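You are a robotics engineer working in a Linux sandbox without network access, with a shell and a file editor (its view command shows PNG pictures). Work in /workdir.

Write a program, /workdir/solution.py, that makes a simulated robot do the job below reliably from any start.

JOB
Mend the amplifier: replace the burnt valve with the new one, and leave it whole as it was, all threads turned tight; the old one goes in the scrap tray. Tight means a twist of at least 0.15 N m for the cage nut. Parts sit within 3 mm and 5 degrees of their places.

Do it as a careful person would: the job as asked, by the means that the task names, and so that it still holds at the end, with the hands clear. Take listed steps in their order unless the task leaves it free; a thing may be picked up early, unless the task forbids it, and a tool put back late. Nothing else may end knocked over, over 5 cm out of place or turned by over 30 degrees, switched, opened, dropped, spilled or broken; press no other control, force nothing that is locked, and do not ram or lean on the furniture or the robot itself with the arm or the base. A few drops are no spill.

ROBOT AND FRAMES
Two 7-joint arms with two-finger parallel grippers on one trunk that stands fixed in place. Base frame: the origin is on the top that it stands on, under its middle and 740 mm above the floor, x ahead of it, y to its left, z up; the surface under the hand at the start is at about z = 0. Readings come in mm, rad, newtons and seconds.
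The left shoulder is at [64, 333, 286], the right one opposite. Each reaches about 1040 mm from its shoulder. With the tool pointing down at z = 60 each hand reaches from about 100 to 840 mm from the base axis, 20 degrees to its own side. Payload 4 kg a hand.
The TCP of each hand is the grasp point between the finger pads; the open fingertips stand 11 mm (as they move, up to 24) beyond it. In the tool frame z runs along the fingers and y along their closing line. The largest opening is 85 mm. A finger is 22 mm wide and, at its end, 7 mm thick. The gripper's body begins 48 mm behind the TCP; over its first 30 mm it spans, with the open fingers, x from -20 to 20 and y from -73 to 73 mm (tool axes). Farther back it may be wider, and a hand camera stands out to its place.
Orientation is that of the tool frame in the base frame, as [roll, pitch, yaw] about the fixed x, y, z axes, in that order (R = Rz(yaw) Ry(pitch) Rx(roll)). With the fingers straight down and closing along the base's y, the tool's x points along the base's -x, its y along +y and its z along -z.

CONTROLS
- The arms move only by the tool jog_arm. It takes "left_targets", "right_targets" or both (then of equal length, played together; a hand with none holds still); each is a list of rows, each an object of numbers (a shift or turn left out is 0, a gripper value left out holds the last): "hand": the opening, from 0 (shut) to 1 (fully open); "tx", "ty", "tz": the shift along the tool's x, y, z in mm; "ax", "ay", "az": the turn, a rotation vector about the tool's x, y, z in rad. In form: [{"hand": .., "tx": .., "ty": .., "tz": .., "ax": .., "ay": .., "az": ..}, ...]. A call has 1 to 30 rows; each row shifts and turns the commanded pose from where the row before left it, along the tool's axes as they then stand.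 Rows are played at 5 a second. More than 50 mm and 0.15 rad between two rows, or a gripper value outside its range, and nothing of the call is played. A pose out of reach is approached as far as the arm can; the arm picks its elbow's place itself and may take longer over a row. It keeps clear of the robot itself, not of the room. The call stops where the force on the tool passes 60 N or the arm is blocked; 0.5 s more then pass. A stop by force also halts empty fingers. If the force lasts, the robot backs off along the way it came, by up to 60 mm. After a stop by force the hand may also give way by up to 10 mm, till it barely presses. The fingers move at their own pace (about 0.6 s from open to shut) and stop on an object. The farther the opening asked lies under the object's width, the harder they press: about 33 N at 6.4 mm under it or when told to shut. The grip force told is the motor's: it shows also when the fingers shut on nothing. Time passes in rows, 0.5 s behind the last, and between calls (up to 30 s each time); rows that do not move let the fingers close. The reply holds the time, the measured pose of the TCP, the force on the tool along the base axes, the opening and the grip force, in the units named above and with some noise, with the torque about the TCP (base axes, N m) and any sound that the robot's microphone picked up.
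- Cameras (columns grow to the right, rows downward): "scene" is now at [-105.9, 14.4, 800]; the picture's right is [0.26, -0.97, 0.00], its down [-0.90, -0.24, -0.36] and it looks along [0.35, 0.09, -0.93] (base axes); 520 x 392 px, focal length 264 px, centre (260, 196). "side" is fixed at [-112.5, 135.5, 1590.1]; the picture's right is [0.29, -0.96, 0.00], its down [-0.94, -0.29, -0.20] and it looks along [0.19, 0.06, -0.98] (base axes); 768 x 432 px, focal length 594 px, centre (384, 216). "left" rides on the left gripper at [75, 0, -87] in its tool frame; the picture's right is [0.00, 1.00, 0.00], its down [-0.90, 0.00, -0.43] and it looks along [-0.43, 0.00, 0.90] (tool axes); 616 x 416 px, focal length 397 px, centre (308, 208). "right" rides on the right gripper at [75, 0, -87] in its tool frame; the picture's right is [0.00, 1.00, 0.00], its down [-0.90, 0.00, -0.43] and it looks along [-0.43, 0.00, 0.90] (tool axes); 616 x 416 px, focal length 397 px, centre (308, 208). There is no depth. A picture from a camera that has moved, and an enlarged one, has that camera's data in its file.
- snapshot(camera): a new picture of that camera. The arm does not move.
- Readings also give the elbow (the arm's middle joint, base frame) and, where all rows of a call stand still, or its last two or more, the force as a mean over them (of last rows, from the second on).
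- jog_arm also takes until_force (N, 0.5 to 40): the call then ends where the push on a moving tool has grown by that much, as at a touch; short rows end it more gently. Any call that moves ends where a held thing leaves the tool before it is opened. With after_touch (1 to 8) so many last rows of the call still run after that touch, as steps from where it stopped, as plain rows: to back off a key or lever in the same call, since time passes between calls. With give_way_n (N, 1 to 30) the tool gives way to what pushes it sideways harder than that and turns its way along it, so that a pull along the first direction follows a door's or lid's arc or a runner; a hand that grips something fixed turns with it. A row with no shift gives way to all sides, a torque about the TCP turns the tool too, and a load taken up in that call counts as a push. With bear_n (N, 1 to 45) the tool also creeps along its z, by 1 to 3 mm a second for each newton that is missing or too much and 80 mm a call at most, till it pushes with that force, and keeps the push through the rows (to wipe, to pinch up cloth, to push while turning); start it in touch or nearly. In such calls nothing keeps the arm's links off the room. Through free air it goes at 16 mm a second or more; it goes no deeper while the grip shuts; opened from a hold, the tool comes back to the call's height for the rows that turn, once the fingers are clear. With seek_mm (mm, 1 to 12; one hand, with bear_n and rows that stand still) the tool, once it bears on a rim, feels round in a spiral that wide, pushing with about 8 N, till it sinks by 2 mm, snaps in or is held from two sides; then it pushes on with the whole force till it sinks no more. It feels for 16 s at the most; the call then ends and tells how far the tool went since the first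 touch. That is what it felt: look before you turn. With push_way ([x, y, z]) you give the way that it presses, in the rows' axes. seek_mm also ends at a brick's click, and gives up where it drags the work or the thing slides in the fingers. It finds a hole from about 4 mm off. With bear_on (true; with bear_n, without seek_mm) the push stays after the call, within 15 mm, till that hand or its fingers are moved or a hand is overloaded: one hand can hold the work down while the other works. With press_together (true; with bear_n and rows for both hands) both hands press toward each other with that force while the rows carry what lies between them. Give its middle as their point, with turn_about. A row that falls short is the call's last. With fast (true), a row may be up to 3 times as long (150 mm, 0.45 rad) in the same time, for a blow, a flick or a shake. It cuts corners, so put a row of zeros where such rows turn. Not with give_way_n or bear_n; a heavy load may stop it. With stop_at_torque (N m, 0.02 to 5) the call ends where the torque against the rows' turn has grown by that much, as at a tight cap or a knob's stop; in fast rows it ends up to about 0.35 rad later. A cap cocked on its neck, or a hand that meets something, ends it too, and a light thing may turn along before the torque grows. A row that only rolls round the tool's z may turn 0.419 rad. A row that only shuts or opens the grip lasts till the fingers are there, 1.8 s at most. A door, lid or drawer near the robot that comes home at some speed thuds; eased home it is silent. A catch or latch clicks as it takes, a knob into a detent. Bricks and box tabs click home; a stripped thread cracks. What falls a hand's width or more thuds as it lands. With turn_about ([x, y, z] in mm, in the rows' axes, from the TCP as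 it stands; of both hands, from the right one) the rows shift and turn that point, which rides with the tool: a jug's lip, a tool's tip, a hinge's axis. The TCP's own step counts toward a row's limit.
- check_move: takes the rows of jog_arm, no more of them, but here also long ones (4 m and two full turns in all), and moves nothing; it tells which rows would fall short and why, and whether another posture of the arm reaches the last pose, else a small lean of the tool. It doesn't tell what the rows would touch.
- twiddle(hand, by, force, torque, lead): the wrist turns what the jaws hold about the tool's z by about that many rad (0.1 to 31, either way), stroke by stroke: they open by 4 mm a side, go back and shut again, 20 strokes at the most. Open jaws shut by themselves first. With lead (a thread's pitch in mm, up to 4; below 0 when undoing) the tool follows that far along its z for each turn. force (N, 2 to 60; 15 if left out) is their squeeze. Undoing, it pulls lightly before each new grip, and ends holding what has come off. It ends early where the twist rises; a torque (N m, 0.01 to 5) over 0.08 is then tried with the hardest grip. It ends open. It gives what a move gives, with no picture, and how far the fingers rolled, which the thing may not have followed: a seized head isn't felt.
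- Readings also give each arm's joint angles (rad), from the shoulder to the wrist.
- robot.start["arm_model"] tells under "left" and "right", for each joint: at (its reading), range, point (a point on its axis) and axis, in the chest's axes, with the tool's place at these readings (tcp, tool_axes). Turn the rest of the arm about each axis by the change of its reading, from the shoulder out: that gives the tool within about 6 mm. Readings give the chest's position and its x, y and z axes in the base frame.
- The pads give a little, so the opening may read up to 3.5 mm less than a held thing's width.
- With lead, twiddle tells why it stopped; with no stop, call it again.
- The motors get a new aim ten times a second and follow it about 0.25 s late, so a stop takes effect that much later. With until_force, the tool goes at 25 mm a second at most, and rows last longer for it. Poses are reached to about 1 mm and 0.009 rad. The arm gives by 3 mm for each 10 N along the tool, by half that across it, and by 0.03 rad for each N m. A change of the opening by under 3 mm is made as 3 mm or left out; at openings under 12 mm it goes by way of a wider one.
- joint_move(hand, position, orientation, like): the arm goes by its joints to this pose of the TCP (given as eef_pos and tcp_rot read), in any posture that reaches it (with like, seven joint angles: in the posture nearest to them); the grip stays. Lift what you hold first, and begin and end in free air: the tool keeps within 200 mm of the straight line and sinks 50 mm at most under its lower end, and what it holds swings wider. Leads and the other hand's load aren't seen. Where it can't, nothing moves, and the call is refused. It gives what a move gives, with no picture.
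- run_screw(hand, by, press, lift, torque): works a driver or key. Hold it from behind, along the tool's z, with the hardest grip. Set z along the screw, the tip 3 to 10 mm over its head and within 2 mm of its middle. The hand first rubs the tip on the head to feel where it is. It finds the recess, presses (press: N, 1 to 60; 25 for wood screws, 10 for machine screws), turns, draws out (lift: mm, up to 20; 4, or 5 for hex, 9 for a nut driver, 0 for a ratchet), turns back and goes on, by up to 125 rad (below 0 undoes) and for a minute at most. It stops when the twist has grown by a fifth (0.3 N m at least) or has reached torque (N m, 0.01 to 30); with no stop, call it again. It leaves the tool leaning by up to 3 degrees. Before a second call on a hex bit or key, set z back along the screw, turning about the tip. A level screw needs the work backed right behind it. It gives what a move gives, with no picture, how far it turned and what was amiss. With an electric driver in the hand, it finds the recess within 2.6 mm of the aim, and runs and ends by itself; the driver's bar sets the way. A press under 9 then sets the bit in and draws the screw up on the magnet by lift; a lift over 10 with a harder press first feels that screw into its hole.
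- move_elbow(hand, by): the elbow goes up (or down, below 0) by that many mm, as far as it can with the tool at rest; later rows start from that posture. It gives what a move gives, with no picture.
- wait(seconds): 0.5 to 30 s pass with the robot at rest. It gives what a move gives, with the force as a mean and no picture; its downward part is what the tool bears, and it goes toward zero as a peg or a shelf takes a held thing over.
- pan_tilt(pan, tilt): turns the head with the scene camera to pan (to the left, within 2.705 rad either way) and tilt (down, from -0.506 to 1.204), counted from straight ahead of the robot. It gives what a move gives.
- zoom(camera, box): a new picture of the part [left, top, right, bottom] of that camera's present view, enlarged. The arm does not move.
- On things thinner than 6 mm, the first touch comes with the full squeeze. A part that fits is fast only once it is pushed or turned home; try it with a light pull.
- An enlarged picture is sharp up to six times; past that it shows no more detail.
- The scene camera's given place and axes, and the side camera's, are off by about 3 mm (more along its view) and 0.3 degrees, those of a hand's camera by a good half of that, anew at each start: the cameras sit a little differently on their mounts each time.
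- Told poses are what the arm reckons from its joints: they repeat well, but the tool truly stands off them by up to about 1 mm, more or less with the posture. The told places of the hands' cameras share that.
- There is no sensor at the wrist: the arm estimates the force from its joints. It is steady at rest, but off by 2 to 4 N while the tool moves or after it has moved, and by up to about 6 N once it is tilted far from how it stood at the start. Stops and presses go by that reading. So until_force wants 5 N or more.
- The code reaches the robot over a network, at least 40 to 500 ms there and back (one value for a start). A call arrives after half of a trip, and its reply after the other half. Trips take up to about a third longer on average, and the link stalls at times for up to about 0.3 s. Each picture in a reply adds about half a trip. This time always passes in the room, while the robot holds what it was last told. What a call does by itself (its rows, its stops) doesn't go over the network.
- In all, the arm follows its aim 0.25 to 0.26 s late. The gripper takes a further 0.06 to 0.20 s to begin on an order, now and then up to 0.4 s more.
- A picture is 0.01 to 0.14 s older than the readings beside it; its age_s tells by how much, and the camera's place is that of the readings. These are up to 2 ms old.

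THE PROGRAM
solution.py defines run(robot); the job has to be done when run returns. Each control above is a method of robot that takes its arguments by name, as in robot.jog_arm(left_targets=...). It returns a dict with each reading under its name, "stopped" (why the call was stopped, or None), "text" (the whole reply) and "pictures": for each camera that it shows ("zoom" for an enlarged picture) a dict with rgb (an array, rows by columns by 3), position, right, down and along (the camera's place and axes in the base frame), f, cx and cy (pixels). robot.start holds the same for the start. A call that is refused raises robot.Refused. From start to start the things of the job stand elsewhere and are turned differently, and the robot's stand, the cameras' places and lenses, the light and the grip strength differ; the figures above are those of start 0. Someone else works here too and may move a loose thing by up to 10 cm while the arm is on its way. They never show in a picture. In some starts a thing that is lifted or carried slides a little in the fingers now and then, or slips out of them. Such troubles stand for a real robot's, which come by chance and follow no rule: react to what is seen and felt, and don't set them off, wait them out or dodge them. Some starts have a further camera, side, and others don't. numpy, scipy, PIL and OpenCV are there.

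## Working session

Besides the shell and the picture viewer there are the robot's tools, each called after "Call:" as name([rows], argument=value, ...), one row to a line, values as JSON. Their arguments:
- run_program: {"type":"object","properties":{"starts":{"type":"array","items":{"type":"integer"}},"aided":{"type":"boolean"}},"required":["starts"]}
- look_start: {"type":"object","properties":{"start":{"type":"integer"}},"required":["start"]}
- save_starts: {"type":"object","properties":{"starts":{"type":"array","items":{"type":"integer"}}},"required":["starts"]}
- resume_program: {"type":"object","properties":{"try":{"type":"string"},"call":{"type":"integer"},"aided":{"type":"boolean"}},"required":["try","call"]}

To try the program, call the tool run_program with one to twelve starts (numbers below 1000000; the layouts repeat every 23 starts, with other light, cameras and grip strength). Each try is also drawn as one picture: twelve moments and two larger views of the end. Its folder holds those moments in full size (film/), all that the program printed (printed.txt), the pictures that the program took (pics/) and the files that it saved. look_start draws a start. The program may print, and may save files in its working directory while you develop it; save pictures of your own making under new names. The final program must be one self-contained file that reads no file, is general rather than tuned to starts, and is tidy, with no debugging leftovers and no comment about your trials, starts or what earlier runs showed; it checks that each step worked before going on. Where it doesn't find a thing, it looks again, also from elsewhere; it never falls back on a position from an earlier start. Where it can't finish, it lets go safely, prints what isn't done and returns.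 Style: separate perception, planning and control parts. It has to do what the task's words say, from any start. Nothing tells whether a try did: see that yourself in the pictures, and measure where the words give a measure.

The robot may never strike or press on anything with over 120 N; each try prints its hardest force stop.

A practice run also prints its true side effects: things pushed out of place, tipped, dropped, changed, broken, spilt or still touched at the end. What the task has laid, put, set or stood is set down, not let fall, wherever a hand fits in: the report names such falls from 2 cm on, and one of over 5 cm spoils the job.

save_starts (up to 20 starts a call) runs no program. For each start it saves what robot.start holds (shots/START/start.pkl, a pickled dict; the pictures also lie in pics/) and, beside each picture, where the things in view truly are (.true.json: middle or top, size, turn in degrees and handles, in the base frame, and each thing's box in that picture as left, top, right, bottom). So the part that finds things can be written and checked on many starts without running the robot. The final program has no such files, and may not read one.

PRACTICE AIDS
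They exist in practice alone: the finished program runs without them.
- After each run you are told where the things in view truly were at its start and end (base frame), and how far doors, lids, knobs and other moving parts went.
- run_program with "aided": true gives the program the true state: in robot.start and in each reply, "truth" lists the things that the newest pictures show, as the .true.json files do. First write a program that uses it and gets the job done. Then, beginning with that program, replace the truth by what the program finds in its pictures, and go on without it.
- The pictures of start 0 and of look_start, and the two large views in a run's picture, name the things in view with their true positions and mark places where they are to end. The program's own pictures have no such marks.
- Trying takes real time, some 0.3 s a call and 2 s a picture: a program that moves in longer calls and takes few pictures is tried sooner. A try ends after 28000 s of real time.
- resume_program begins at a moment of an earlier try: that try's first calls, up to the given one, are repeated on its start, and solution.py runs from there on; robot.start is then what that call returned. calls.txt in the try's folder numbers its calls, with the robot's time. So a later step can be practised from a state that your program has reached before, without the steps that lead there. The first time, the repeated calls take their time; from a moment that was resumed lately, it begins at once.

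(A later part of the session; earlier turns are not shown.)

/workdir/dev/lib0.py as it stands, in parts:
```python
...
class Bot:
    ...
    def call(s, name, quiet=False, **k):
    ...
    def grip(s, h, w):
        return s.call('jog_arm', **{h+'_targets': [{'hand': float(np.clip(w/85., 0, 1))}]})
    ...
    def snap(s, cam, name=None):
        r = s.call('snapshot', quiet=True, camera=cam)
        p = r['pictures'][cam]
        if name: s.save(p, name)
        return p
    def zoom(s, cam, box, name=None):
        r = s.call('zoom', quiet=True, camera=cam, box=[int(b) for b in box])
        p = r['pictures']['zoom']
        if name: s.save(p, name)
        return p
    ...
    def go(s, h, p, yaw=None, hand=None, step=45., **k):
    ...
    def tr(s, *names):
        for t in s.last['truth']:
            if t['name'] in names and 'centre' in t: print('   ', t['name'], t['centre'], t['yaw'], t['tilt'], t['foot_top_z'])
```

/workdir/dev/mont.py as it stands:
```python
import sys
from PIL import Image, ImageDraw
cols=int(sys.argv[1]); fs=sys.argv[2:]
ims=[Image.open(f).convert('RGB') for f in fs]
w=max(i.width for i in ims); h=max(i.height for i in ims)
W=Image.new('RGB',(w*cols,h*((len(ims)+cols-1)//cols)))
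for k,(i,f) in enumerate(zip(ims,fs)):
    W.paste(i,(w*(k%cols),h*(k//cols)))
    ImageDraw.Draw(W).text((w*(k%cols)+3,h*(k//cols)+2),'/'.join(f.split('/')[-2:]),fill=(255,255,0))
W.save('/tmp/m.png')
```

Call:
resume_program(try="008_start0", call=79, aided=true)

```text
start 0: the program ran to its end; ended at 567 s after 79 calls; force stops 0; side effects: none; picture: runs/009_start0/film.png
truly, at the start (base frame, mm): amplifier chassis middle [186.0, 109.0, 94.0], turned -88.0 degrees; valve cage middle [143.0, 107.0, 128.0], turned -88.0 degrees; new valve middle [175.0, -76.0, 55.0], turned -180.0 degrees; cage nut middle [139.0, 203.0, 184.0], turned -88.0 degrees; cage nut middle [146.0, 11.0, 184.0], turned -88.0 degrees; scrap tray top [30.0, -151.0, 2.0], turned -95.0 degrees
truly, at the end (base frame, mm): amplifier chassis middle [186.0, 109.0, 94.0], turned -88.0 degrees; valve clamp middle [340.0, -129.0, 11.0], turned -88.0 degrees; valve cage middle [440.0, -129.0, 73.0], turned -88.0 degrees; good valve middle [142.0, 135.0, 102.0], turned -88.0 degrees; new valve middle [175.0, -76.0, 55.0], turned -180.0 degrees; clamp cap middle [460.0, -329.0, 9.0], turned -150.0 degrees; clamp cap middle [400.0, -300.0, 9.0], turned -150.0 degrees; cage nut middle [307.0, -364.0, 12.0], turned -55.0 degrees; cage nut middle [330.0, -281.0, 8.0], turned 92.0 degrees; burnt valve middle [144.0, 79.0, 102.0], turned -88.0 degrees; scrap tray top [30.0, -151.0, 2.0], turned -95.0 degrees; valve stand middle [175.0, -106.0, 11.0], turned -90.0 degrees; scrap tray middle [30.0, -151.0, 18.0], turned -95.0 degrees
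88.0 0 [0.0, 188.0]
    valve clamp [143.0, 107.0, 154.0] -88.0 0 [143.0, 165.0]
[63] jog_arm t=542.7 right p=[143.2, 106.9, 172.7] r=[3.138, 0.0, 1.609] F=[-0.4, -0.4, 1.5] M=[-0.08, 0.22, 0.27] w=35.6 g=0.0 mF=None stopped None [] []
[65] jog_arm t=544.8 right p=[143.3, 106.8, 173.5] r=[3.138, -0.004, 1.608] F=[-1.0, -0.3, 1.4] M=[0.01, 0.22, 0.3] w=6.8 g=33.0 mF=[-0.66, -0.29, 1.51] stopped None [] []
[66] jog_arm t=545.9 right p=[143.3, 106.8, 176.2] r=[3.138, -0.002, 1.608] F=[-0.5, -0.8, 0.4] M=[0.04, 0.19, 0.24] w=6.8 g=32.9 mF=None stopped None [] []
[67] jog_arm t=547.0 right p=[143.2, 106.6, 181.1] r=[3.138, -0.002, 1.609] F=[-1.1, -0.7, 0.3] M=[0.04, 0.12, 0.15] w=6.8 g=32.1 mF=None stopped None [] []
[68] jog_arm t=548.1 right p=[143.3, 106.8, 184.6] r=[3.138, -0.002, 1.609] F=[-1.4, -1.0, 0.1] M=[0.15, 0.02, 0.09] w=6.8 g=32.8 mF=None stopped None [] []
[69] jog_arm t=549.2 right p=[143.5, 107.0, 188.9] r=[3.138, -0.004, 1.608] F=[-0.5, -1.8, 0.4] M=[0.24, 0.17, 0.08] w=6.8 g=33.0 mF=None stopped None [] []
[70] jog_arm t=551.2 right p=[142.7, 106.9, 241.3] r=[3.138, -0.004, 1.609] F=[-1.0, -0.5, -0.9] M=[-0.03, 0.04, 0.16] w=6.8 g=33.5 mF=None stopped None [] []
    amplifier chassis [186.0, 109.0, 94.0] -88.0 0 [0.0, 188.0]
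    valve clamp [143.0, 107.0, 221.0] -88.0 0 [210.0, 232.0]
[72] jog_arm t=554.4 right p=[339.0, -131.8, 239.9] r=[-3.138, 0.004, 1.602] F=[0.6, -0.4, -0.3] M=[-0.08, 0.18, 0.05] w=6.8 g=32.4 mF=None stopped None [] []
[73] jog_arm t=556.3 right p=[339.7, -129.5, 44.2] r=[-3.14, 0.004, 1.602] F=[-0.9, -1.1, -0.1] M=[0.01, 0.05, 0.05] w=6.8 g=32.4 mF=None stopped None [] []
[74] jog_arm t=559.3 right p=[339.7, -129.4, 30.3] r=[3.136, -0.002, 1.603] F=[-0.9, -0.3, 0.6] M=[-0.07, 0.13, 0.13] w=6.8 g=33.1 mF=None stopped stopped in row 10 (right hand): the force on the tool changed by as much as was asked; the commanded pose now lies on the row's line, as far along as the tool got [] []
[75] jog_arm t=560.7 right p=[339.8, -129.2, 30.2] r=[3.136, -0.002, 1.603] F=[-0.8, -0.2, 0.1] M=[-0.12, 0.09, 0.12] w=34.7 g=0.1 mF=[-0.87, -0.21, 0.18] stopped None [] []
[76] jog_arm t=562.8 right p=[341.1, -130.3, 240.6] r=[-3.138, -0.002, 1.612] F=[-1.6, -0.2, 0.5] M=[-0.03, 0.01, 0.12] w=34.7 g=0.1 mF=None stopped None [] []
    valve clamp [340.0, -129.0, 11.0] -88.0 0 [0.0, 22.0]
[78] jog_arm t=566.5 right p=[145.6, 79.6, 239.5] r=[-3.138, 0.002, 1.606] F=[-0.7, -1.9, 1.0] M=[0.16, 0.16, 0.14] w=50.0 g=0.0 mF=None stopped None [] []
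```

```bash
cd /workdir; cat runs/009_start0/printed.txt | cut -c1-200 | head -70; cd runs/009_start0;  python3 ../../dev/mont.py 3 a0.png a1.png a3.png a4.png a6.png a7.png a8.png a9.png a10.png
```

```text
[1] wait t=453.8 right p=[142.7, 107.7, 239.9] r=[-3.141, -0.002, -3.102] F=[-1.5, -0.9, -0.3] M=[0.13, 0.01, 0.04] w=85.1 g=0.1 mF=[-1.43, -0.72, -0.22] stopped None [] []
[2] jog_arm t=457.0 right p=[145.3, 42.5, 240.2] r=[3.14, 0.002, 1.606] F=[-0.7, 0.3, 0.6] M=[-0.2, 0.07, 0.22] w=34.7 g=0.0 mF=None stopped None [] []
[0.606, 0.424, -1.025, 1.777, 0.394, 1.166, -0.147] [203.1, -241.0, 672.1]
[3] wait t=458.4 right p=[145.4, 42.7, 240.1] r=[3.14, 0.002, 1.609] F=[-0.6, 0.4, 0.4] M=[-0.21, 0.09, 0.22] w=34.7 g=0.1 mF=[-0.6, 0.35, 0.47] stopped None [] []
[4] wait t=459.8 right p=[145.4, 42.7, 240.2] r=[3.14, 0.002, 1.609] F=[-0.6, 0.5, 0.5] M=[-0.21, 0.08, 0.22] w=34.7 g=0.0 mF=[-0.62, 0.36, 0.45] stopped None [] []
[5] wait t=461.1 right p=[145.4, 42.7, 240.2] r=[3.14, 0.002, 1.609] F=[-0.6, 0.3, 0.3] M=[-0.18, 0.08, 0.23] w=34.7 g=0.1 mF=[-0.62, 0.36, 0.46] stopped None [] []
[6] jog_arm t=462.2 right p=[145.4, 42.7, 240.2] r=[3.14, 0.002, 1.609] F=[-0.8, 0.4, 0.5] M=[-0.21, 0.05, 0.22] w=34.7 g=0.1 mF=[-0.6, 0.38, 0.46] stopped None [] []
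[7] jog_arm t=463.3 right p=[145.4, 42.7, 240.2] r=[3.14, 0.002, 1.609] F=[-0.6, 0.4, 0.5] M=[-0.21, 0.07, 0.22] w=34.7 g=0.1 mF=[-0.63, 0.35, 0.45] stopped None [] []
[8] jog_arm t=464.4 right p=[145.4, 42.7, 240.2] r=[3.14, 0.002, 1.609] F=[-0.6, 0.2, 0.3] M=[-0.18, 0.08, 0.21] w=34.7 g=0.2 mF=[-0.64, 0.34, 0.46] stopped None [] []
[9] jog_arm t=465.4 right p=[145.4, 42.7, 240.2] r=[3.14, 0.002, 1.609] F=[-0.6, 0.4, 0.5] M=[-0.21, 0.08, 0.21] w=34.7 g=0.0 mF=None stopped None [] []
[10] jog_arm t=466.5 right p=[145.1, 43.7, 240.1] r=[3.14, 0.002, 1.609] F=[-0.7, -0.2, 0.5] M=[-0.1, 0.05, 0.23] w=34.7 g=0.1 mF=None stopped None [] []
[11] jog_arm t=467.6 right p=[145.0, 43.6, 240.0] r=[3.14, 0.002, 1.609] F=[-0.7, -0.2, 0.4] M=[-0.11, 0.04, 0.22] w=34.7 g=0.0 mF=None stopped None [] []
[12] jog_arm t=468.6 right p=[145.0, 43.7, 240.0] r=[3.14, 0.002, 1.609] F=[-0.7, -0.1, 0.4] M=[-0.13, 0.05, 0.22] w=34.7 g=0.1 mF=None stopped None [] []
[13] jog_arm t=469.7 right p=[145.0, 43.6, 240.0] r=[3.14, 0.002, 1.609] F=[-0.8, -0.1, 0.4] M=[-0.12, 0.04, 0.22] w=34.7 g=0.0 mF=None stopped None [] []
[14] jog_arm t=470.8 right p=[145.0, 43.7, 240.0] r=[3.14, 0.002, 1.609] F=[-0.6, -0.2, 0.5] M=[-0.12, 0.07, 0.22] w=34.7 g=0.1 mF=None stopped None [] []
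[15] jog_arm t=471.8 right p=[145.5, 42.4, 239.9] r=[3.141, 0.002, 1.607] F=[-0.8, 0.2, 0.7] M=[-0.2, 0.04, 0.21] w=34.7 g=0.0 mF=None stopped None [] []
[16] jog_arm t=472.9 right p=[145.5, 42.6, 240.0] r=[3.14, 0.002, 1.609] F=[-0.8, 0.1, 0.7] M=[-0.2, 0.05, 0.21] w=34.7 g=0.1 mF=None stopped None [] []
[17] jog_arm t=473.9 right p=[145.5, 42.6, 240.0] r=[3.14, 0.002, 1.609] F=[-0.6, 0.3, 0.8] M=[-0.22, 0.06, 0.21] w=34.7 g=0.0 mF=None stopped None [] []
[18] jog_arm t=475.0 right p=[145.5, 42.5, 240.0] r=[3.14, 0.002, 1.609] F=[-0.8, 0.2, 0.9] M=[-0.21, 0.03, 0.21] w=34.7 g=0.1 mF=None stopped None [] []
[19] jog_arm t=476.1 right p=[145.5, 42.5, 240.0] r=[3.14, 0.002, 1.609] F=[-0.7, 0.1, 0.9] M=[-0.2, 0.06, 0.22] w=34.7 g=0.0 mF=None stopped None [] []
[20] jog_arm t=477.2 right p=[146.4, 42.9, 239.9] r=[3.14, 0.002, 1.609] F=[-0.7, 0.0, 0.7] M=[-0.19, 0.09, 0.21] w=34.7 g=0.0 mF=None stopped None [] []
[22] jog_arm t=479.6 right p=[144.7, 42.1, 171.2] r=[-3.14, -0.001, 1.607] F=[-0.2, -0.7, -0.2] M=[-0.06, 0.07, 0.09] w=34.7 g=0.1 mF=None stopped None [] []
[24] jog_arm t=481.6 right p=[144.7, 43.0, 171.9] r=[-3.14, -0.003, 1.607] F=[1.6, -0.6, -0.7] M=[-0.11, 0.03, 0.02] w=16.0 g=32.6 mF=[0.67, -0.61, -0.7] stopped None [] []
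[25] wait t=483.0 right p=[144.7, 43.0, 171.9] r=[3.142, -0.003, 1.607] F=[2.2, -0.5, -0.7] M=[-0.1, 0.01, 0.01] w=16.0 g=33.1 mF=[1.93, -0.53, -0.74] stopped None [] []
[26] jog_arm t=484.0 right p=[144.7, 43.0, 171.9] r=[-3.14, -0.003, 1.607] F=[0.9, 0.5, -6.2] M=[-0.08, 0.02, 0.02] w=16.0 g=32.3 mF=None stopped None [] []
[27] jog_arm t=485.1 right p=[144.7, 43.0, 171.9] r=[-3.14, -0.003, 1.607] F=[0.1, 1.3, -12.8] M=[-0.05, 0.0, 0.02] w=16.0 g=32.8 mF=None stopped None [] []
[28] jog_arm t=486.1 right p=[144.7, 43.0, 171.9] r=[-3.14, -0.003, 1.607] F=[-0.1, 2.4, -19.0] M=[-0.08, -0.01, 0.03] w=16.0 g=32.4 mF=None stopped None [] []
[29] jog_arm t=487.3 right p=[145.1, 43.2, 181.2] r=[-3.14, -0.005, 1.607] F=[-1.7, 0.0, -1.9] M=[-0.15, -0.13, 0.07] w=16.0 g=33.1 mF=None stopped None ['heard: pop'] []
[30] jog_arm t=488.4 right p=[144.7, 43.0, 181.6] r=[-3.14, -0.004, 1.607] F=[-0.8, 0.0, -1.6] M=[-0.12, -0.09, 0.07] w=16.0 g=32.9 mF=None stopped None [] []
[31] jog_arm t=489.4 right p=[144.6, 42.9, 183.8] r=[-3.14, -0.004, 1.607] F=[-1.3, 0.3, -1.6] M=[-0.22, 0.01, 0.1] w=16.0 g=33.0 mF=None stopped None [] []
[32] jog_arm t=490.5 right p=[144.8, 42.8, 186.1] r=[-3.14, -0.004, 1.607] F=[-1.0, -0.4, -1.1] M=[-0.17, 0.05, 0.1] w=16.0 g=32.6 mF=None stopped None [] []
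[33] jog_arm t=491.5 right p=[144.9, 43.0, 187.7] r=[-3.14, -0.004, 1.607] F=[-1.0, -0.3, -0.9] M=[-0.18, 0.02, 0.09] w=16.0 g=32.9 mF=None stopped None [] []
    amplifier chassis [186.0, 109.0, 94.0] -88.0 0 [0.0, 188.0]
    valve clamp [143.0, 107.0, 154.0] -88.0 0 [143.0, 165.0]
    clamp cap [145.0, 43.0, 171.0] -88.0 0 [162.0, 180.0]
[35] jog_arm t=494.2 right p=[144.6, 42.4, 240.8] r=[-3.141, 0.003, 1.598] F=[0.4, -0.6, -0.5] M=[-0.12, 0.11, 0.19] w=16.0 g=32.6 mF=None stopped None [] []
    amplifier chassis [186.0, 109.0, 94.0] -88.0 0 [0.0, 188.0]
    valve clamp [143.0, 107.0, 154.0] -88.0 0 [143.0, 165.0]
    clamp cap [145.0, 43.0, 224.0] -89.0 0 [215.0, 233.0]
[37] jog_arm t=497.9 right p=[401.4, -299.0, 239.2] r=[3.14, -0.002, 0.531] F=[-0.8, 0.2, 0.3] M=[-0.04, 0.01, 0.18] w=16.0 g=32.4 mF=None stopped None [] []
[38] jog_arm t=499.9 right p=[399.4, -299.1, 40.3] r=[-3.14, 0.003, 0.52] F=[-0.2, -0.5, 1.4] M=[0.01, 0.16, 0.11] w=16.0 g=32.8 mF=None stopped None [] []
[39] jog_arm t=502.9 right p=[400.2, -300.0, 25.7] r=[-3.136, 0.003, 0.52] F=[-0.5, -0.8, 2.0] M=[0.03, 0.13, -0.03] w=16.0 g=33.1 mF=None stopped stopped in row 10 (right hand): the force on the tool
[40] jog_arm t=504.3 right p=[400.2, -300.0, 25.7] r=[-3.14, -0.005, 0.52] F=[-0.4, -1.0, 1.2] M=[0.07, 0.08, 0.01] w=35.6 g=0.0 mF=[-0.28, -0.96, 1.33] stopped None [] []
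[41] jog_arm t=506.2 right p=[400.3, -299.3, 240.9] r=[3.136, 0.0, 0.531] F=[-0.7, -1.1, -0.6] M=[0.11, 0.09, 0.22] w=35.6 g=0.1 mF=None stopped None [] []
    clamp cap [400.0, -300.0, 9.0] -150.0 0 [0.0, 18.0]
[43] jog_arm t=510.3 right p=[142.3, 172.1, 241.6] r=[-3.136, 0.002, 1.599] F=[-0.1, -0.1, -0.5] M=[-0.06, 0.01, 0.02] w=35.6 g=0.1 mF=None stopped None [] []
[45] jog_arm t=512.7 right p=[141.2, 171.5, 171.7] r=[-3.135, 0.0, 1.606] F=[0.0, -0.8, 0.5] M=[0.1, 0.13, 0.18] w=35.6 g=0.0 mF=None stopped None [] []
[46] jog_arm t=514.0 right p=[140.6, 171.3, 171.9] r=[-3.142, -0.003, 1.607] F=[-2.3, -0.8, 0.0] M=[0.08, 0.25, 0.23] w=16.0 g=33.0 mF=[-1.12, -0.95, 0.11] stopped None [] []
[47] jog_arm t=515.0 right p=[140.7, 171.4, 171.9] r=[-3.14, -0.002, 1.609] F=[-2.1, -0.5, -3.6] M=[0.13, 0.24, 0.2] w=16.0 g=32.8 mF=None stopped None [] []
[48] jog_arm t=516.1 right p=[140.7, 171.4, 171.9] r=[-3.14, -0.002, 1.608] F=[-2.2, 0.8, -7.2] M=[0.14, 0.23, 0.2] w=16.0 g=32.6 mF=None stopped None [] []
[49] jog_arm t=517.1 right p=[140.7, 171.3, 171.9] r=[-3.138, -0.004, 1.608] F=[-2.3, 3.9, -11.3] M=[0.18, 0.25, 0.2] w=16.0 g=32.9 mF=None stopped None [] []
[50] jog_arm t=518.2 right p=[140.7, 171.4, 172.0] r=[-3.138, 0.0, 1.608] F=[-2.2, 3.4, -14.5] M=[0.18, 0.24, 0.21] w=16.0 g=32.0 mF=None stopped None [] []
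[51] jog_arm t=519.3 right p=[140.7, 171.4, 172.0] r=[-3.137, 0.0, 1.609] F=[-2.0, 4.6, -18.2] M=[0.21, 0.26, 0.21] w=16.0 g=32.9 mF=None stopped None [] []
[52] jog_arm t=520.5 right p=[141.9, 171.7, 184.1] r=[-3.142, -0.004, 1.608] F=[-1.0, -0.6, 0.2] M=[-0.03, -0.05, 0.11] w=16.0 g=32.6 mF=None stopped None ['heard: pop'] []
[53] jog_arm t=521.6 right p=[141.4, 171.7, 186.4] r=[-3.142, -0.004, 1.608] F=[-1.2, -0.8, -0.5] M=[-0.01, -0.02, 0.12] w=16.0 g=33.1 mF=None stopped None [] []
[54] jog_arm t=522.6 right p=[141.5, 171.2, 188.4] r=[-3.142, -0.004, 1.608] F=[-0.9, -1.4, -0.3] M=[0.08, -0.01, 0.09] w=16.0 g=32.4 mF=None stopped None [] []
[55] jog_arm t=524.6 right p=[141.5, 171.1, 240.5] r=[-3.142, -0.004, 1.608] F=[0.1, -1.2, -0.8] M=[0.03, 0.22, 0.08] w=16.0 g=32.2 mF=None stopped None [] []
[56] jog_arm t=528.7 right p=[458.5, -330.9, 241.9] r=[3.133, 0.002, 0.522] F=[-0.7, -1.5, 0.6] M=[0.16, -0.08, 0.2] w=16.0 g=32.5 mF=None stopped None [] []
[57] jog_arm t=530.7 right p=[458.6, -329.2, 39.6] r=[-3.138, 0.0, 0.522] F=[-0.6, -1.1, 1.1] M=[0.14, -0.02, 0.24] w=16.0 g=32.9 mF=None stopped None [] []
[58] jog_arm t=533.6 right p=[460.4, -329.1, 25.7] r=[-3.138, 0.0, 0.522] F=[-0.7, -1.8, 2.1] M=[0.2, 0.01, 0.2] w=16.0 g=32.4 mF=None stopped stopped in row 10 (right hand): the force on the tool cha
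[59] jog_arm t=535.0 right p=[460.3, -329.1, 25.6] r=[-3.138, 0.0, 0.522] F=[-0.4, -2.0, 1.5] M=[0.21, 0.05, 0.2] w=35.6 g=0.1 mF=[-0.43, -1.98, 1.63] stopped None [] []
[60] jog_arm t=536.9 right p=[460.3, -329.0, 240.4] r=[3.136, 0.002, 0.529] F=[0.2, -0.5, -1.0] M=[0.08, 0.13, 0.04] w=35.6 g=0.0 mF=None stopped None [] []
[61] jog_arm t=540.3 right p=[144.0, 107.5, 241.0] r=[-3.136, 0.0, 1.602] F=[-0.4, -0.9, 0.5] M=[0.09, 0.09, 0.11] w=35.6 g=0.0 mF=None stopped None [] []
    amplifier chassis [186.0, 109.0, 94.0] -88.0 0 [0.0, 188.0]
    valve clamp [143.0, 107.0, 154.0] -88.0 0 [143.0, 165.0]
[63] jog_arm t=542.7 right p=[143.2, 106.9, 172.7] r=[3.138, 0.0, 1.609] F=[-0.4, -0.4, 1.5] M=[-0.08, 0.22, 0.27] w=35.6 g=0.0 mF=None stopped None [] []
[65] jog_arm t=544.8 right p=[143.3, 106.8, 173.5] r=[3.138, -0.004, 1.608] F=[-1.0, -0.3, 1.4] M=[0.01, 0.22, 0.3] w=6.8 g=33.0 mF=[-0.66, -0.29, 1.51] stopped None [] []
[66] jog_arm t=545.9 right p=[143.3, 106.8, 176.2] r=[3.138, -0.002, 1.608] F=[-0.5, -0.8, 0.4] M=[0.04, 0.19, 0.24] w=6.8 g=32.9 mF=None stopped None [] []
[67] jog_arm t=547.0 right p=[143.2, 106.6, 181.1] r=[3.138, -0.002, 1.609] F=[-1.1, -0.7, 0.3] M=[0.04, 0.12, 0.15] w=6.8 g=32.1 mF=None stopped None [] []
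[68] jog_arm t=548.1 right p=[143.3, 106.8, 184.6] r=[3.138, -0.002, 1.609] F=[-1.4, -1.0, 0.1] M=[0.15, 0.02, 0.09] w=6.8 g=32.8 mF=None stopped None [] []
```

View /tmp/m.png

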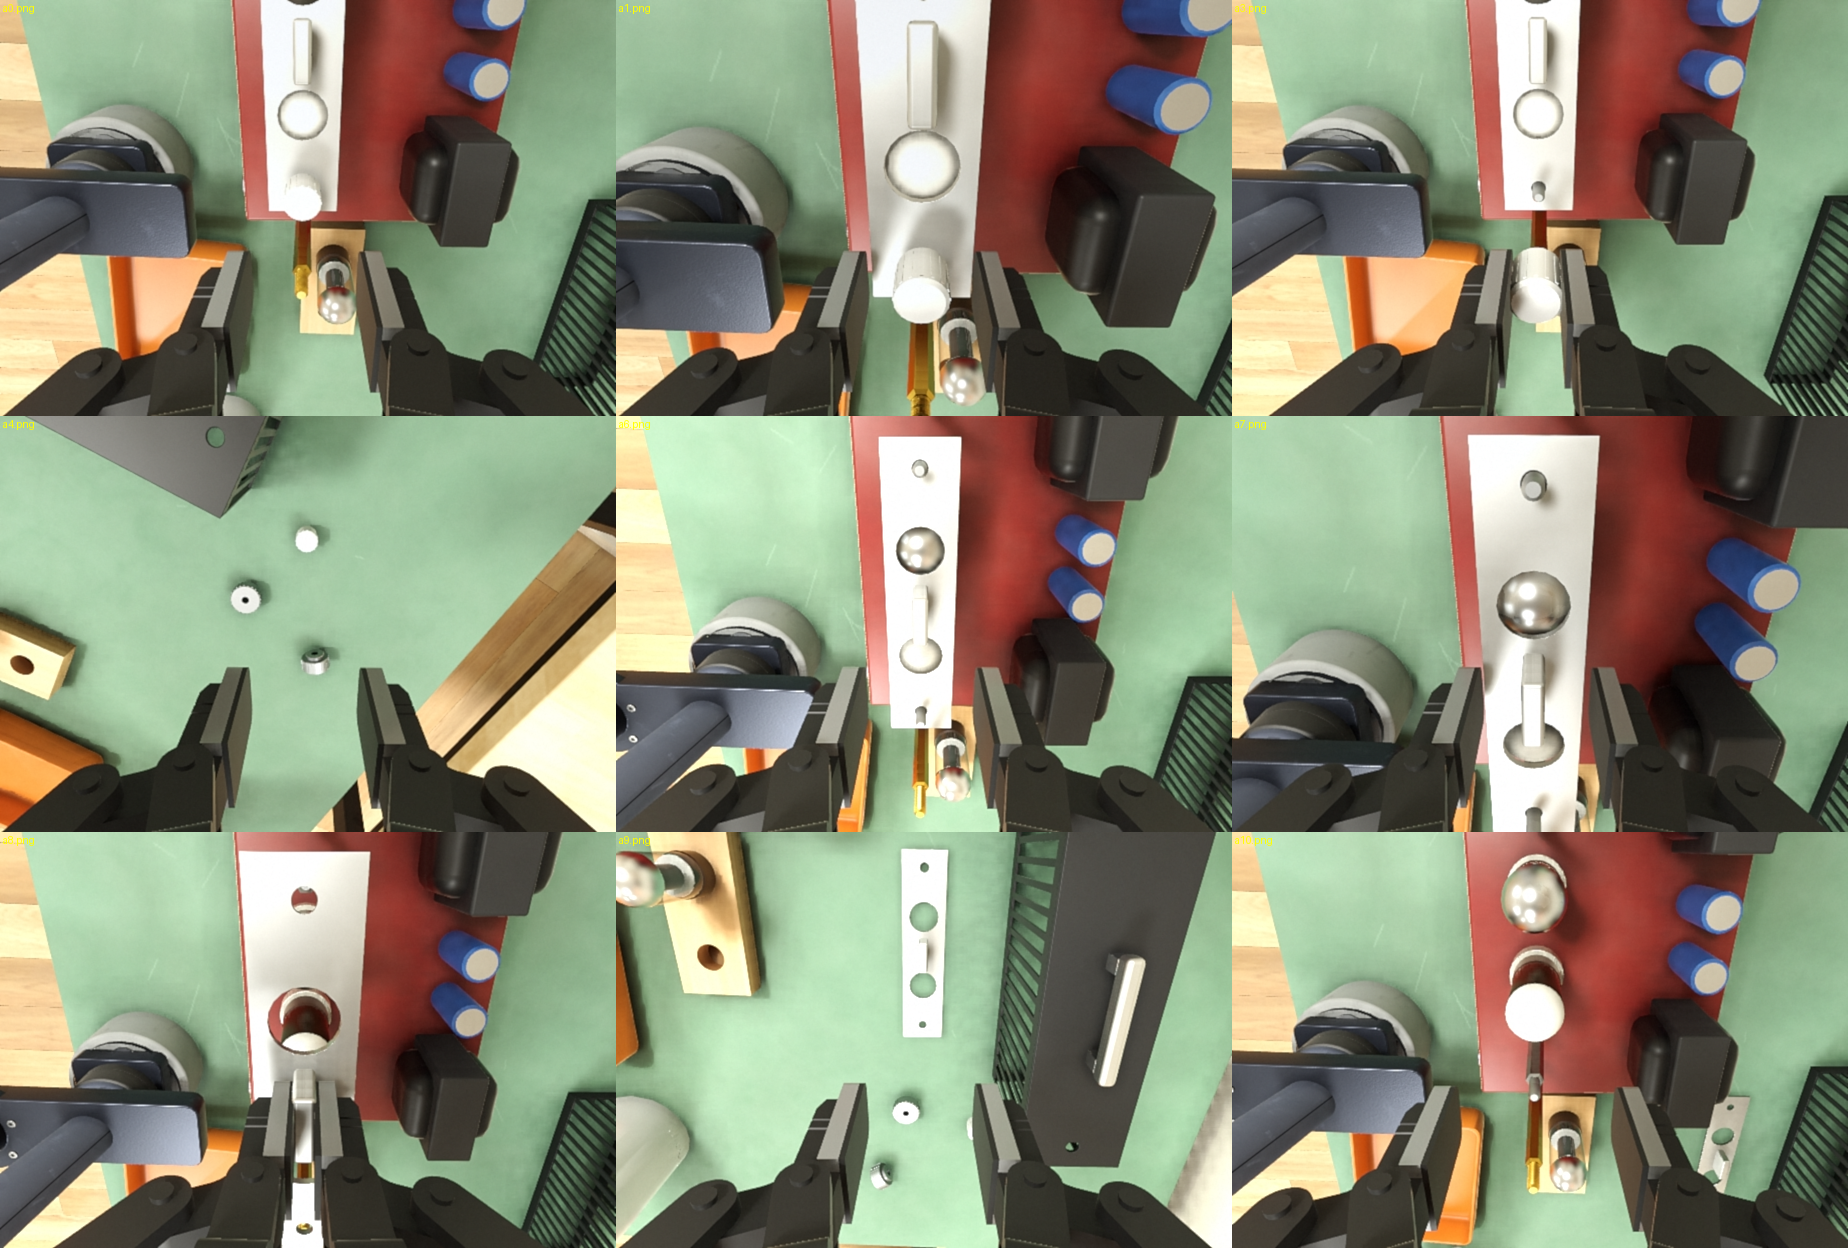

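```bash
cd /workdir/dev; cat > e6.py <<'EOF'
def run(robot):
    b = Bot(robot)
    h='right'
    b.call('wait', seconds=0.5)
    b.go(h,[144,79,130],92,step=20, hand=50/85)
    b.snap(h,'v0')
    b.grip(h,0)
    for i in range(10):
        b.call('jog_arm', right_targets=[{'tz':-2}])
    b.tr('burnt valve','amplifier chassis')
    b.go(h,[144,79,290],92,step=15)
    b.snap(h,'v1'); b.tr('burnt valve','amplifier chassis')
    b.zoom('scene',[215,150,295,230],'v1s')
    b.go(h,[250,-50,290],92)
    b.zoom('scene',[230,170,290,230],'v2s')
    # left hand looks at the socket
    b.go('left',[144,100,260],-88)
    b.snap('left','v3')
    b.zoom('left',[230,100,390,260],'v3z')
    b.go('left',[144,79,220],-178)
    b.snap('left','v4')
    b.zoom('left',[230,60,390,220],'v4z')
    b.go('left',[280,200,400],-88)
    # tray
    b.go(h,[60,-150,290],60)
    b.snap(h,'v5')
    b.go(h,[60,-150,90],60)
    b.snap(h,'v6')
    b.tr('burnt valve')
EOF
cat lib0.py e6.py > ../solution.py
```

```text
(no output)
```

Call:
resume_program(try="009_start0", call=158, aided=true)

```text
start 0: the program ran to its end; ended at 609 s after 30 calls; force stops 0; side effects: amp valve burnt is still touched; picture: runs/010_start0/film.png
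truly, at the start (base frame, mm): amplifier chassis middle [186.0, 109.0, 94.0], turned -88.0 degrees; valve cage middle [143.0, 107.0, 128.0], turned -88.0 degrees; new valve middle [175.0, -76.0, 55.0], turned -180.0 degrees; cage nut middle [139.0, 203.0, 184.0], turned -88.0 degrees; cage nut middle [146.0, 11.0, 184.0], turned -88.0 degrees; scrap tray top [30.0, -151.0, 2.0], turned -95.0 degrees
truly, at the end (base frame, mm): amplifier chassis middle [186.0, 109.0, 94.0], turned -88.0 degrees; valve clamp middle [340.0, -129.0, 11.0], turned -88.0 degrees; valve cage middle [440.0, -129.0, 73.0], turned -88.0 degrees; good valve middle [142.0, 135.0, 102.0], turned -88.0 degrees; new valve middle [175.0, -76.0, 55.0], turned -180.0 degrees; clamp cap middle [460.0, -329.0, 9.0], turned -150.0 degrees; clamp cap middle [400.0, -300.0, 9.0], turned -150.0 degrees; cage nut middle [330.0, -281.0, 8.0], turned 92.0 degrees; burnt valve middle [60.0, -149.0, 97.0], turned -120.0 degrees; scrap tray top [30.0, -151.0, 2.0], turned -95.0 degrees; scrap tray middle [30.0, -151.0, 18.0], turned -95.0 degrees; valve stand middle [175.0, -106.0, 11.0], turned -90.0 degrees
pop'] []
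[9] jog_arm t=579.1 right p=[143.6, 79.6, 139.8] r=[3.138, 0.005, 1.604] F=[-0.8, -1.5, 0.1] M=[-0.17, 0.03, 0.1] w=28.8 g=33.0 mF=None stopped None [] []
[10] jog_arm t=580.1 right p=[143.4, 79.6, 141.9] r=[3.138, 0.003, 1.604] F=[-0.5, -0.3, -1.1] M=[-0.04, 0.05, 0.13] w=28.8 g=32.7 mF=None stopped None [] []
[11] jog_arm t=581.1 right p=[143.4, 79.4, 143.7] r=[3.138, 0.003, 1.604] F=[-0.7, -0.7, -0.7] M=[0.02, 0.05, 0.08] w=28.8 g=32.5 mF=None stopped None [] []
[12] jog_arm t=582.2 right p=[143.6, 79.3, 145.5] r=[3.138, 0.003, 1.604] F=[-0.6, -0.8, -0.6] M=[0.01, 0.05, 0.2] w=28.8 g=32.7 mF=None stopped None [] []
[13] jog_arm t=583.3 right p=[143.7, 79.5, 148.5] r=[3.138, 0.003, 1.606] F=[-1.3, -0.9, -0.4] M=[0.04, -0.09, 0.18] w=28.8 g=32.6 mF=None stopped None [] []
[14] jog_arm t=584.4 right p=[143.5, 79.3, 150.2] r=[3.138, 0.003, 1.606] F=[-1.3, -1.1, -0.3] M=[0.09, -0.07, 0.27] w=28.8 g=33.2 mF=None stopped None [] []
    amplifier chassis [186.0, 109.0, 94.0] -88.0 0 [0.0, 188.0]
    burnt valve [144.0, 79.0, 122.0] -88.0 0 [77.0, 167.0]
[15] jog_arm t=587.2 right p=[144.1, 78.5, 290.8] r=[3.138, 0.0, 1.604] F=[-1.0, -1.1, -1.0] M=[-0.06, -0.05, 0.27] w=28.8 g=32.3 mF=None stopped None [] []
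    amplifier chassis [186.0, 109.0, 94.0] -88.0 0 [0.0, 188.0]
    burnt valve [144.0, 79.0, 262.0] -88.0 0 [217.0, 307.0]
[18] jog_arm t=590.2 right p=[249.8, -50.0, 288.8] r=[-3.138, -0.005, 1.606] F=[-1.0, 0.1, -0.4] M=[-0.11, -0.05, 0.08] w=28.8 g=33.0 mF=None stopped None [] []
[20] jog_arm t=594.2 left p=[143.3, 101.0, 259.8] r=[3.142, 0.0, -1.539] F=[-0.4, 0.0, 0.0] M=[-0.04, -0.07, -0.01] w=85.1 g=0.1 mF=None stopped None [] []
[23] jog_arm t=598.8 left p=[145.0, 78.5, 219.8] r=[3.138, 0.003, -3.105] F=[-0.9, 0.4, 0.0] M=[-0.16, 0.07, 0.02] w=85.1 g=0.2 mF=None stopped None [] []
[26] jog_arm t=603.4 left p=[280.4, 200.7, 400.6] r=[3.136, 0.0, -1.534] F=[-0.3, 0.3, -0.4] M=[-0.1, 0.04, -0.17] w=85.1 g=0.0 mF=None stopped None [] []
[27] jog_arm t=605.3 right p=[60.1, -150.1, 289.7] r=[3.14, 0.002, 1.046] F=[0.1, -0.8, -0.1] M=[0.0, 0.17, 0.19] w=28.8 g=32.3 mF=None stopped None [] []
[29] jog_arm t=608.5 right p=[59.7, -148.4, 125.1] r=[3.137, 0.003, 1.047] F=[0.3, -0.6, 0.0] M=[0.06, 0.22, 0.14] w=28.8 g=32.8 mF=None stopped None ['right hand out of reach, approached as far as the arm can: row 5 (row 5: joint 4 at its end (1 is at the shoulder); short by 34.0 mm and 0.0 rad)'] []
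    burnt valve [60.0, -148.0, 97.0] -120.0 0 [52.0, 142.0]
```

```bash
cd /workdir; cat runs/010_start0/printed.txt | cut -c1-200 | head -9; cd runs/010_start0;  python3 ../../dev/mont.py 3 v0.png v1.png v1s.png v2s.png v3.png v3z.png v4.png v4z.png v6.png
```

```text
[1] wait t=568.5 right p=[145.7, 79.5, 239.4] r=[-3.138, 0.002, 1.605] F=[-0.7, -1.9, 1.1] M=[0.17, 0.16, 0.14] w=50.0 g=0.1 mF=[-0.68, -1.88, 1.01] stopped None [] []
[2] jog_arm t=571.3 right p=[143.5, 79.5, 130.3] r=[3.138, 0.003, 1.606] F=[0.1, -0.7, 0.4] M=[0.08, 0.13, 0.25] w=50.0 g=0.0 mF=None stopped None [] []
[4] jog_arm t=573.9 right p=[143.6, 79.5, 130.4] r=[3.136, 0.003, 1.606] F=[0.7, -0.8, 0.9] M=[0.12, 0.13, 0.22] w=28.8 g=32.3 mF=[0.43, -0.84, 0.78] stopped None [] []
[5] jog_arm t=574.9 right p=[143.6, 79.5, 130.4] r=[3.136, 0.002, 1.604] F=[0.7, 0.3, -4.6] M=[0.18, 0.07, 0.22] w=28.8 g=32.3 mF=None stopped None [] []
[6] jog_arm t=576.0 right p=[143.6, 79.4, 130.4] r=[3.138, 0.002, 1.606] F=[0.5, 0.7, -11.4] M=[0.22, 0.13, 0.22] w=28.8 g=33.1 mF=None stopped None [] []
[7] jog_arm t=577.0 right p=[143.5, 79.5, 132.2] r=[3.138, 0.002, 1.606] F=[0.0, 0.1, -12.0] M=[0.2, 0.11, 0.2] w=28.8 g=32.8 mF=None stopped None [] []
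[8] jog_arm t=578.1 right p=[143.6, 79.6, 140.1] r=[3.138, 0.005, 1.604] F=[-1.2, -2.6, -0.4] M=[-0.26, 0.07, 0.11] w=28.8 g=33.0 mF=None stopped None ['heard: pop'] []
[9] jog_arm t=579.1 right p=[143.6, 79.6, 139.8] r=[3.138, 0.005, 1.604] F=[-0.8, -1.5, 0.1] M=[-0.17, 0.03, 0.1] w=28.8 g=33.0 mF=None stopped None [] []
[10] jog_arm t=580.1 right p=[143.4, 79.6, 141.9] r=[3.138, 0.003, 1.604] F=[-0.5, -0.3, -1.1] M=[-0.04, 0.05, 0.13] w=28.8 g=32.7 mF=None stopped None [] []
```

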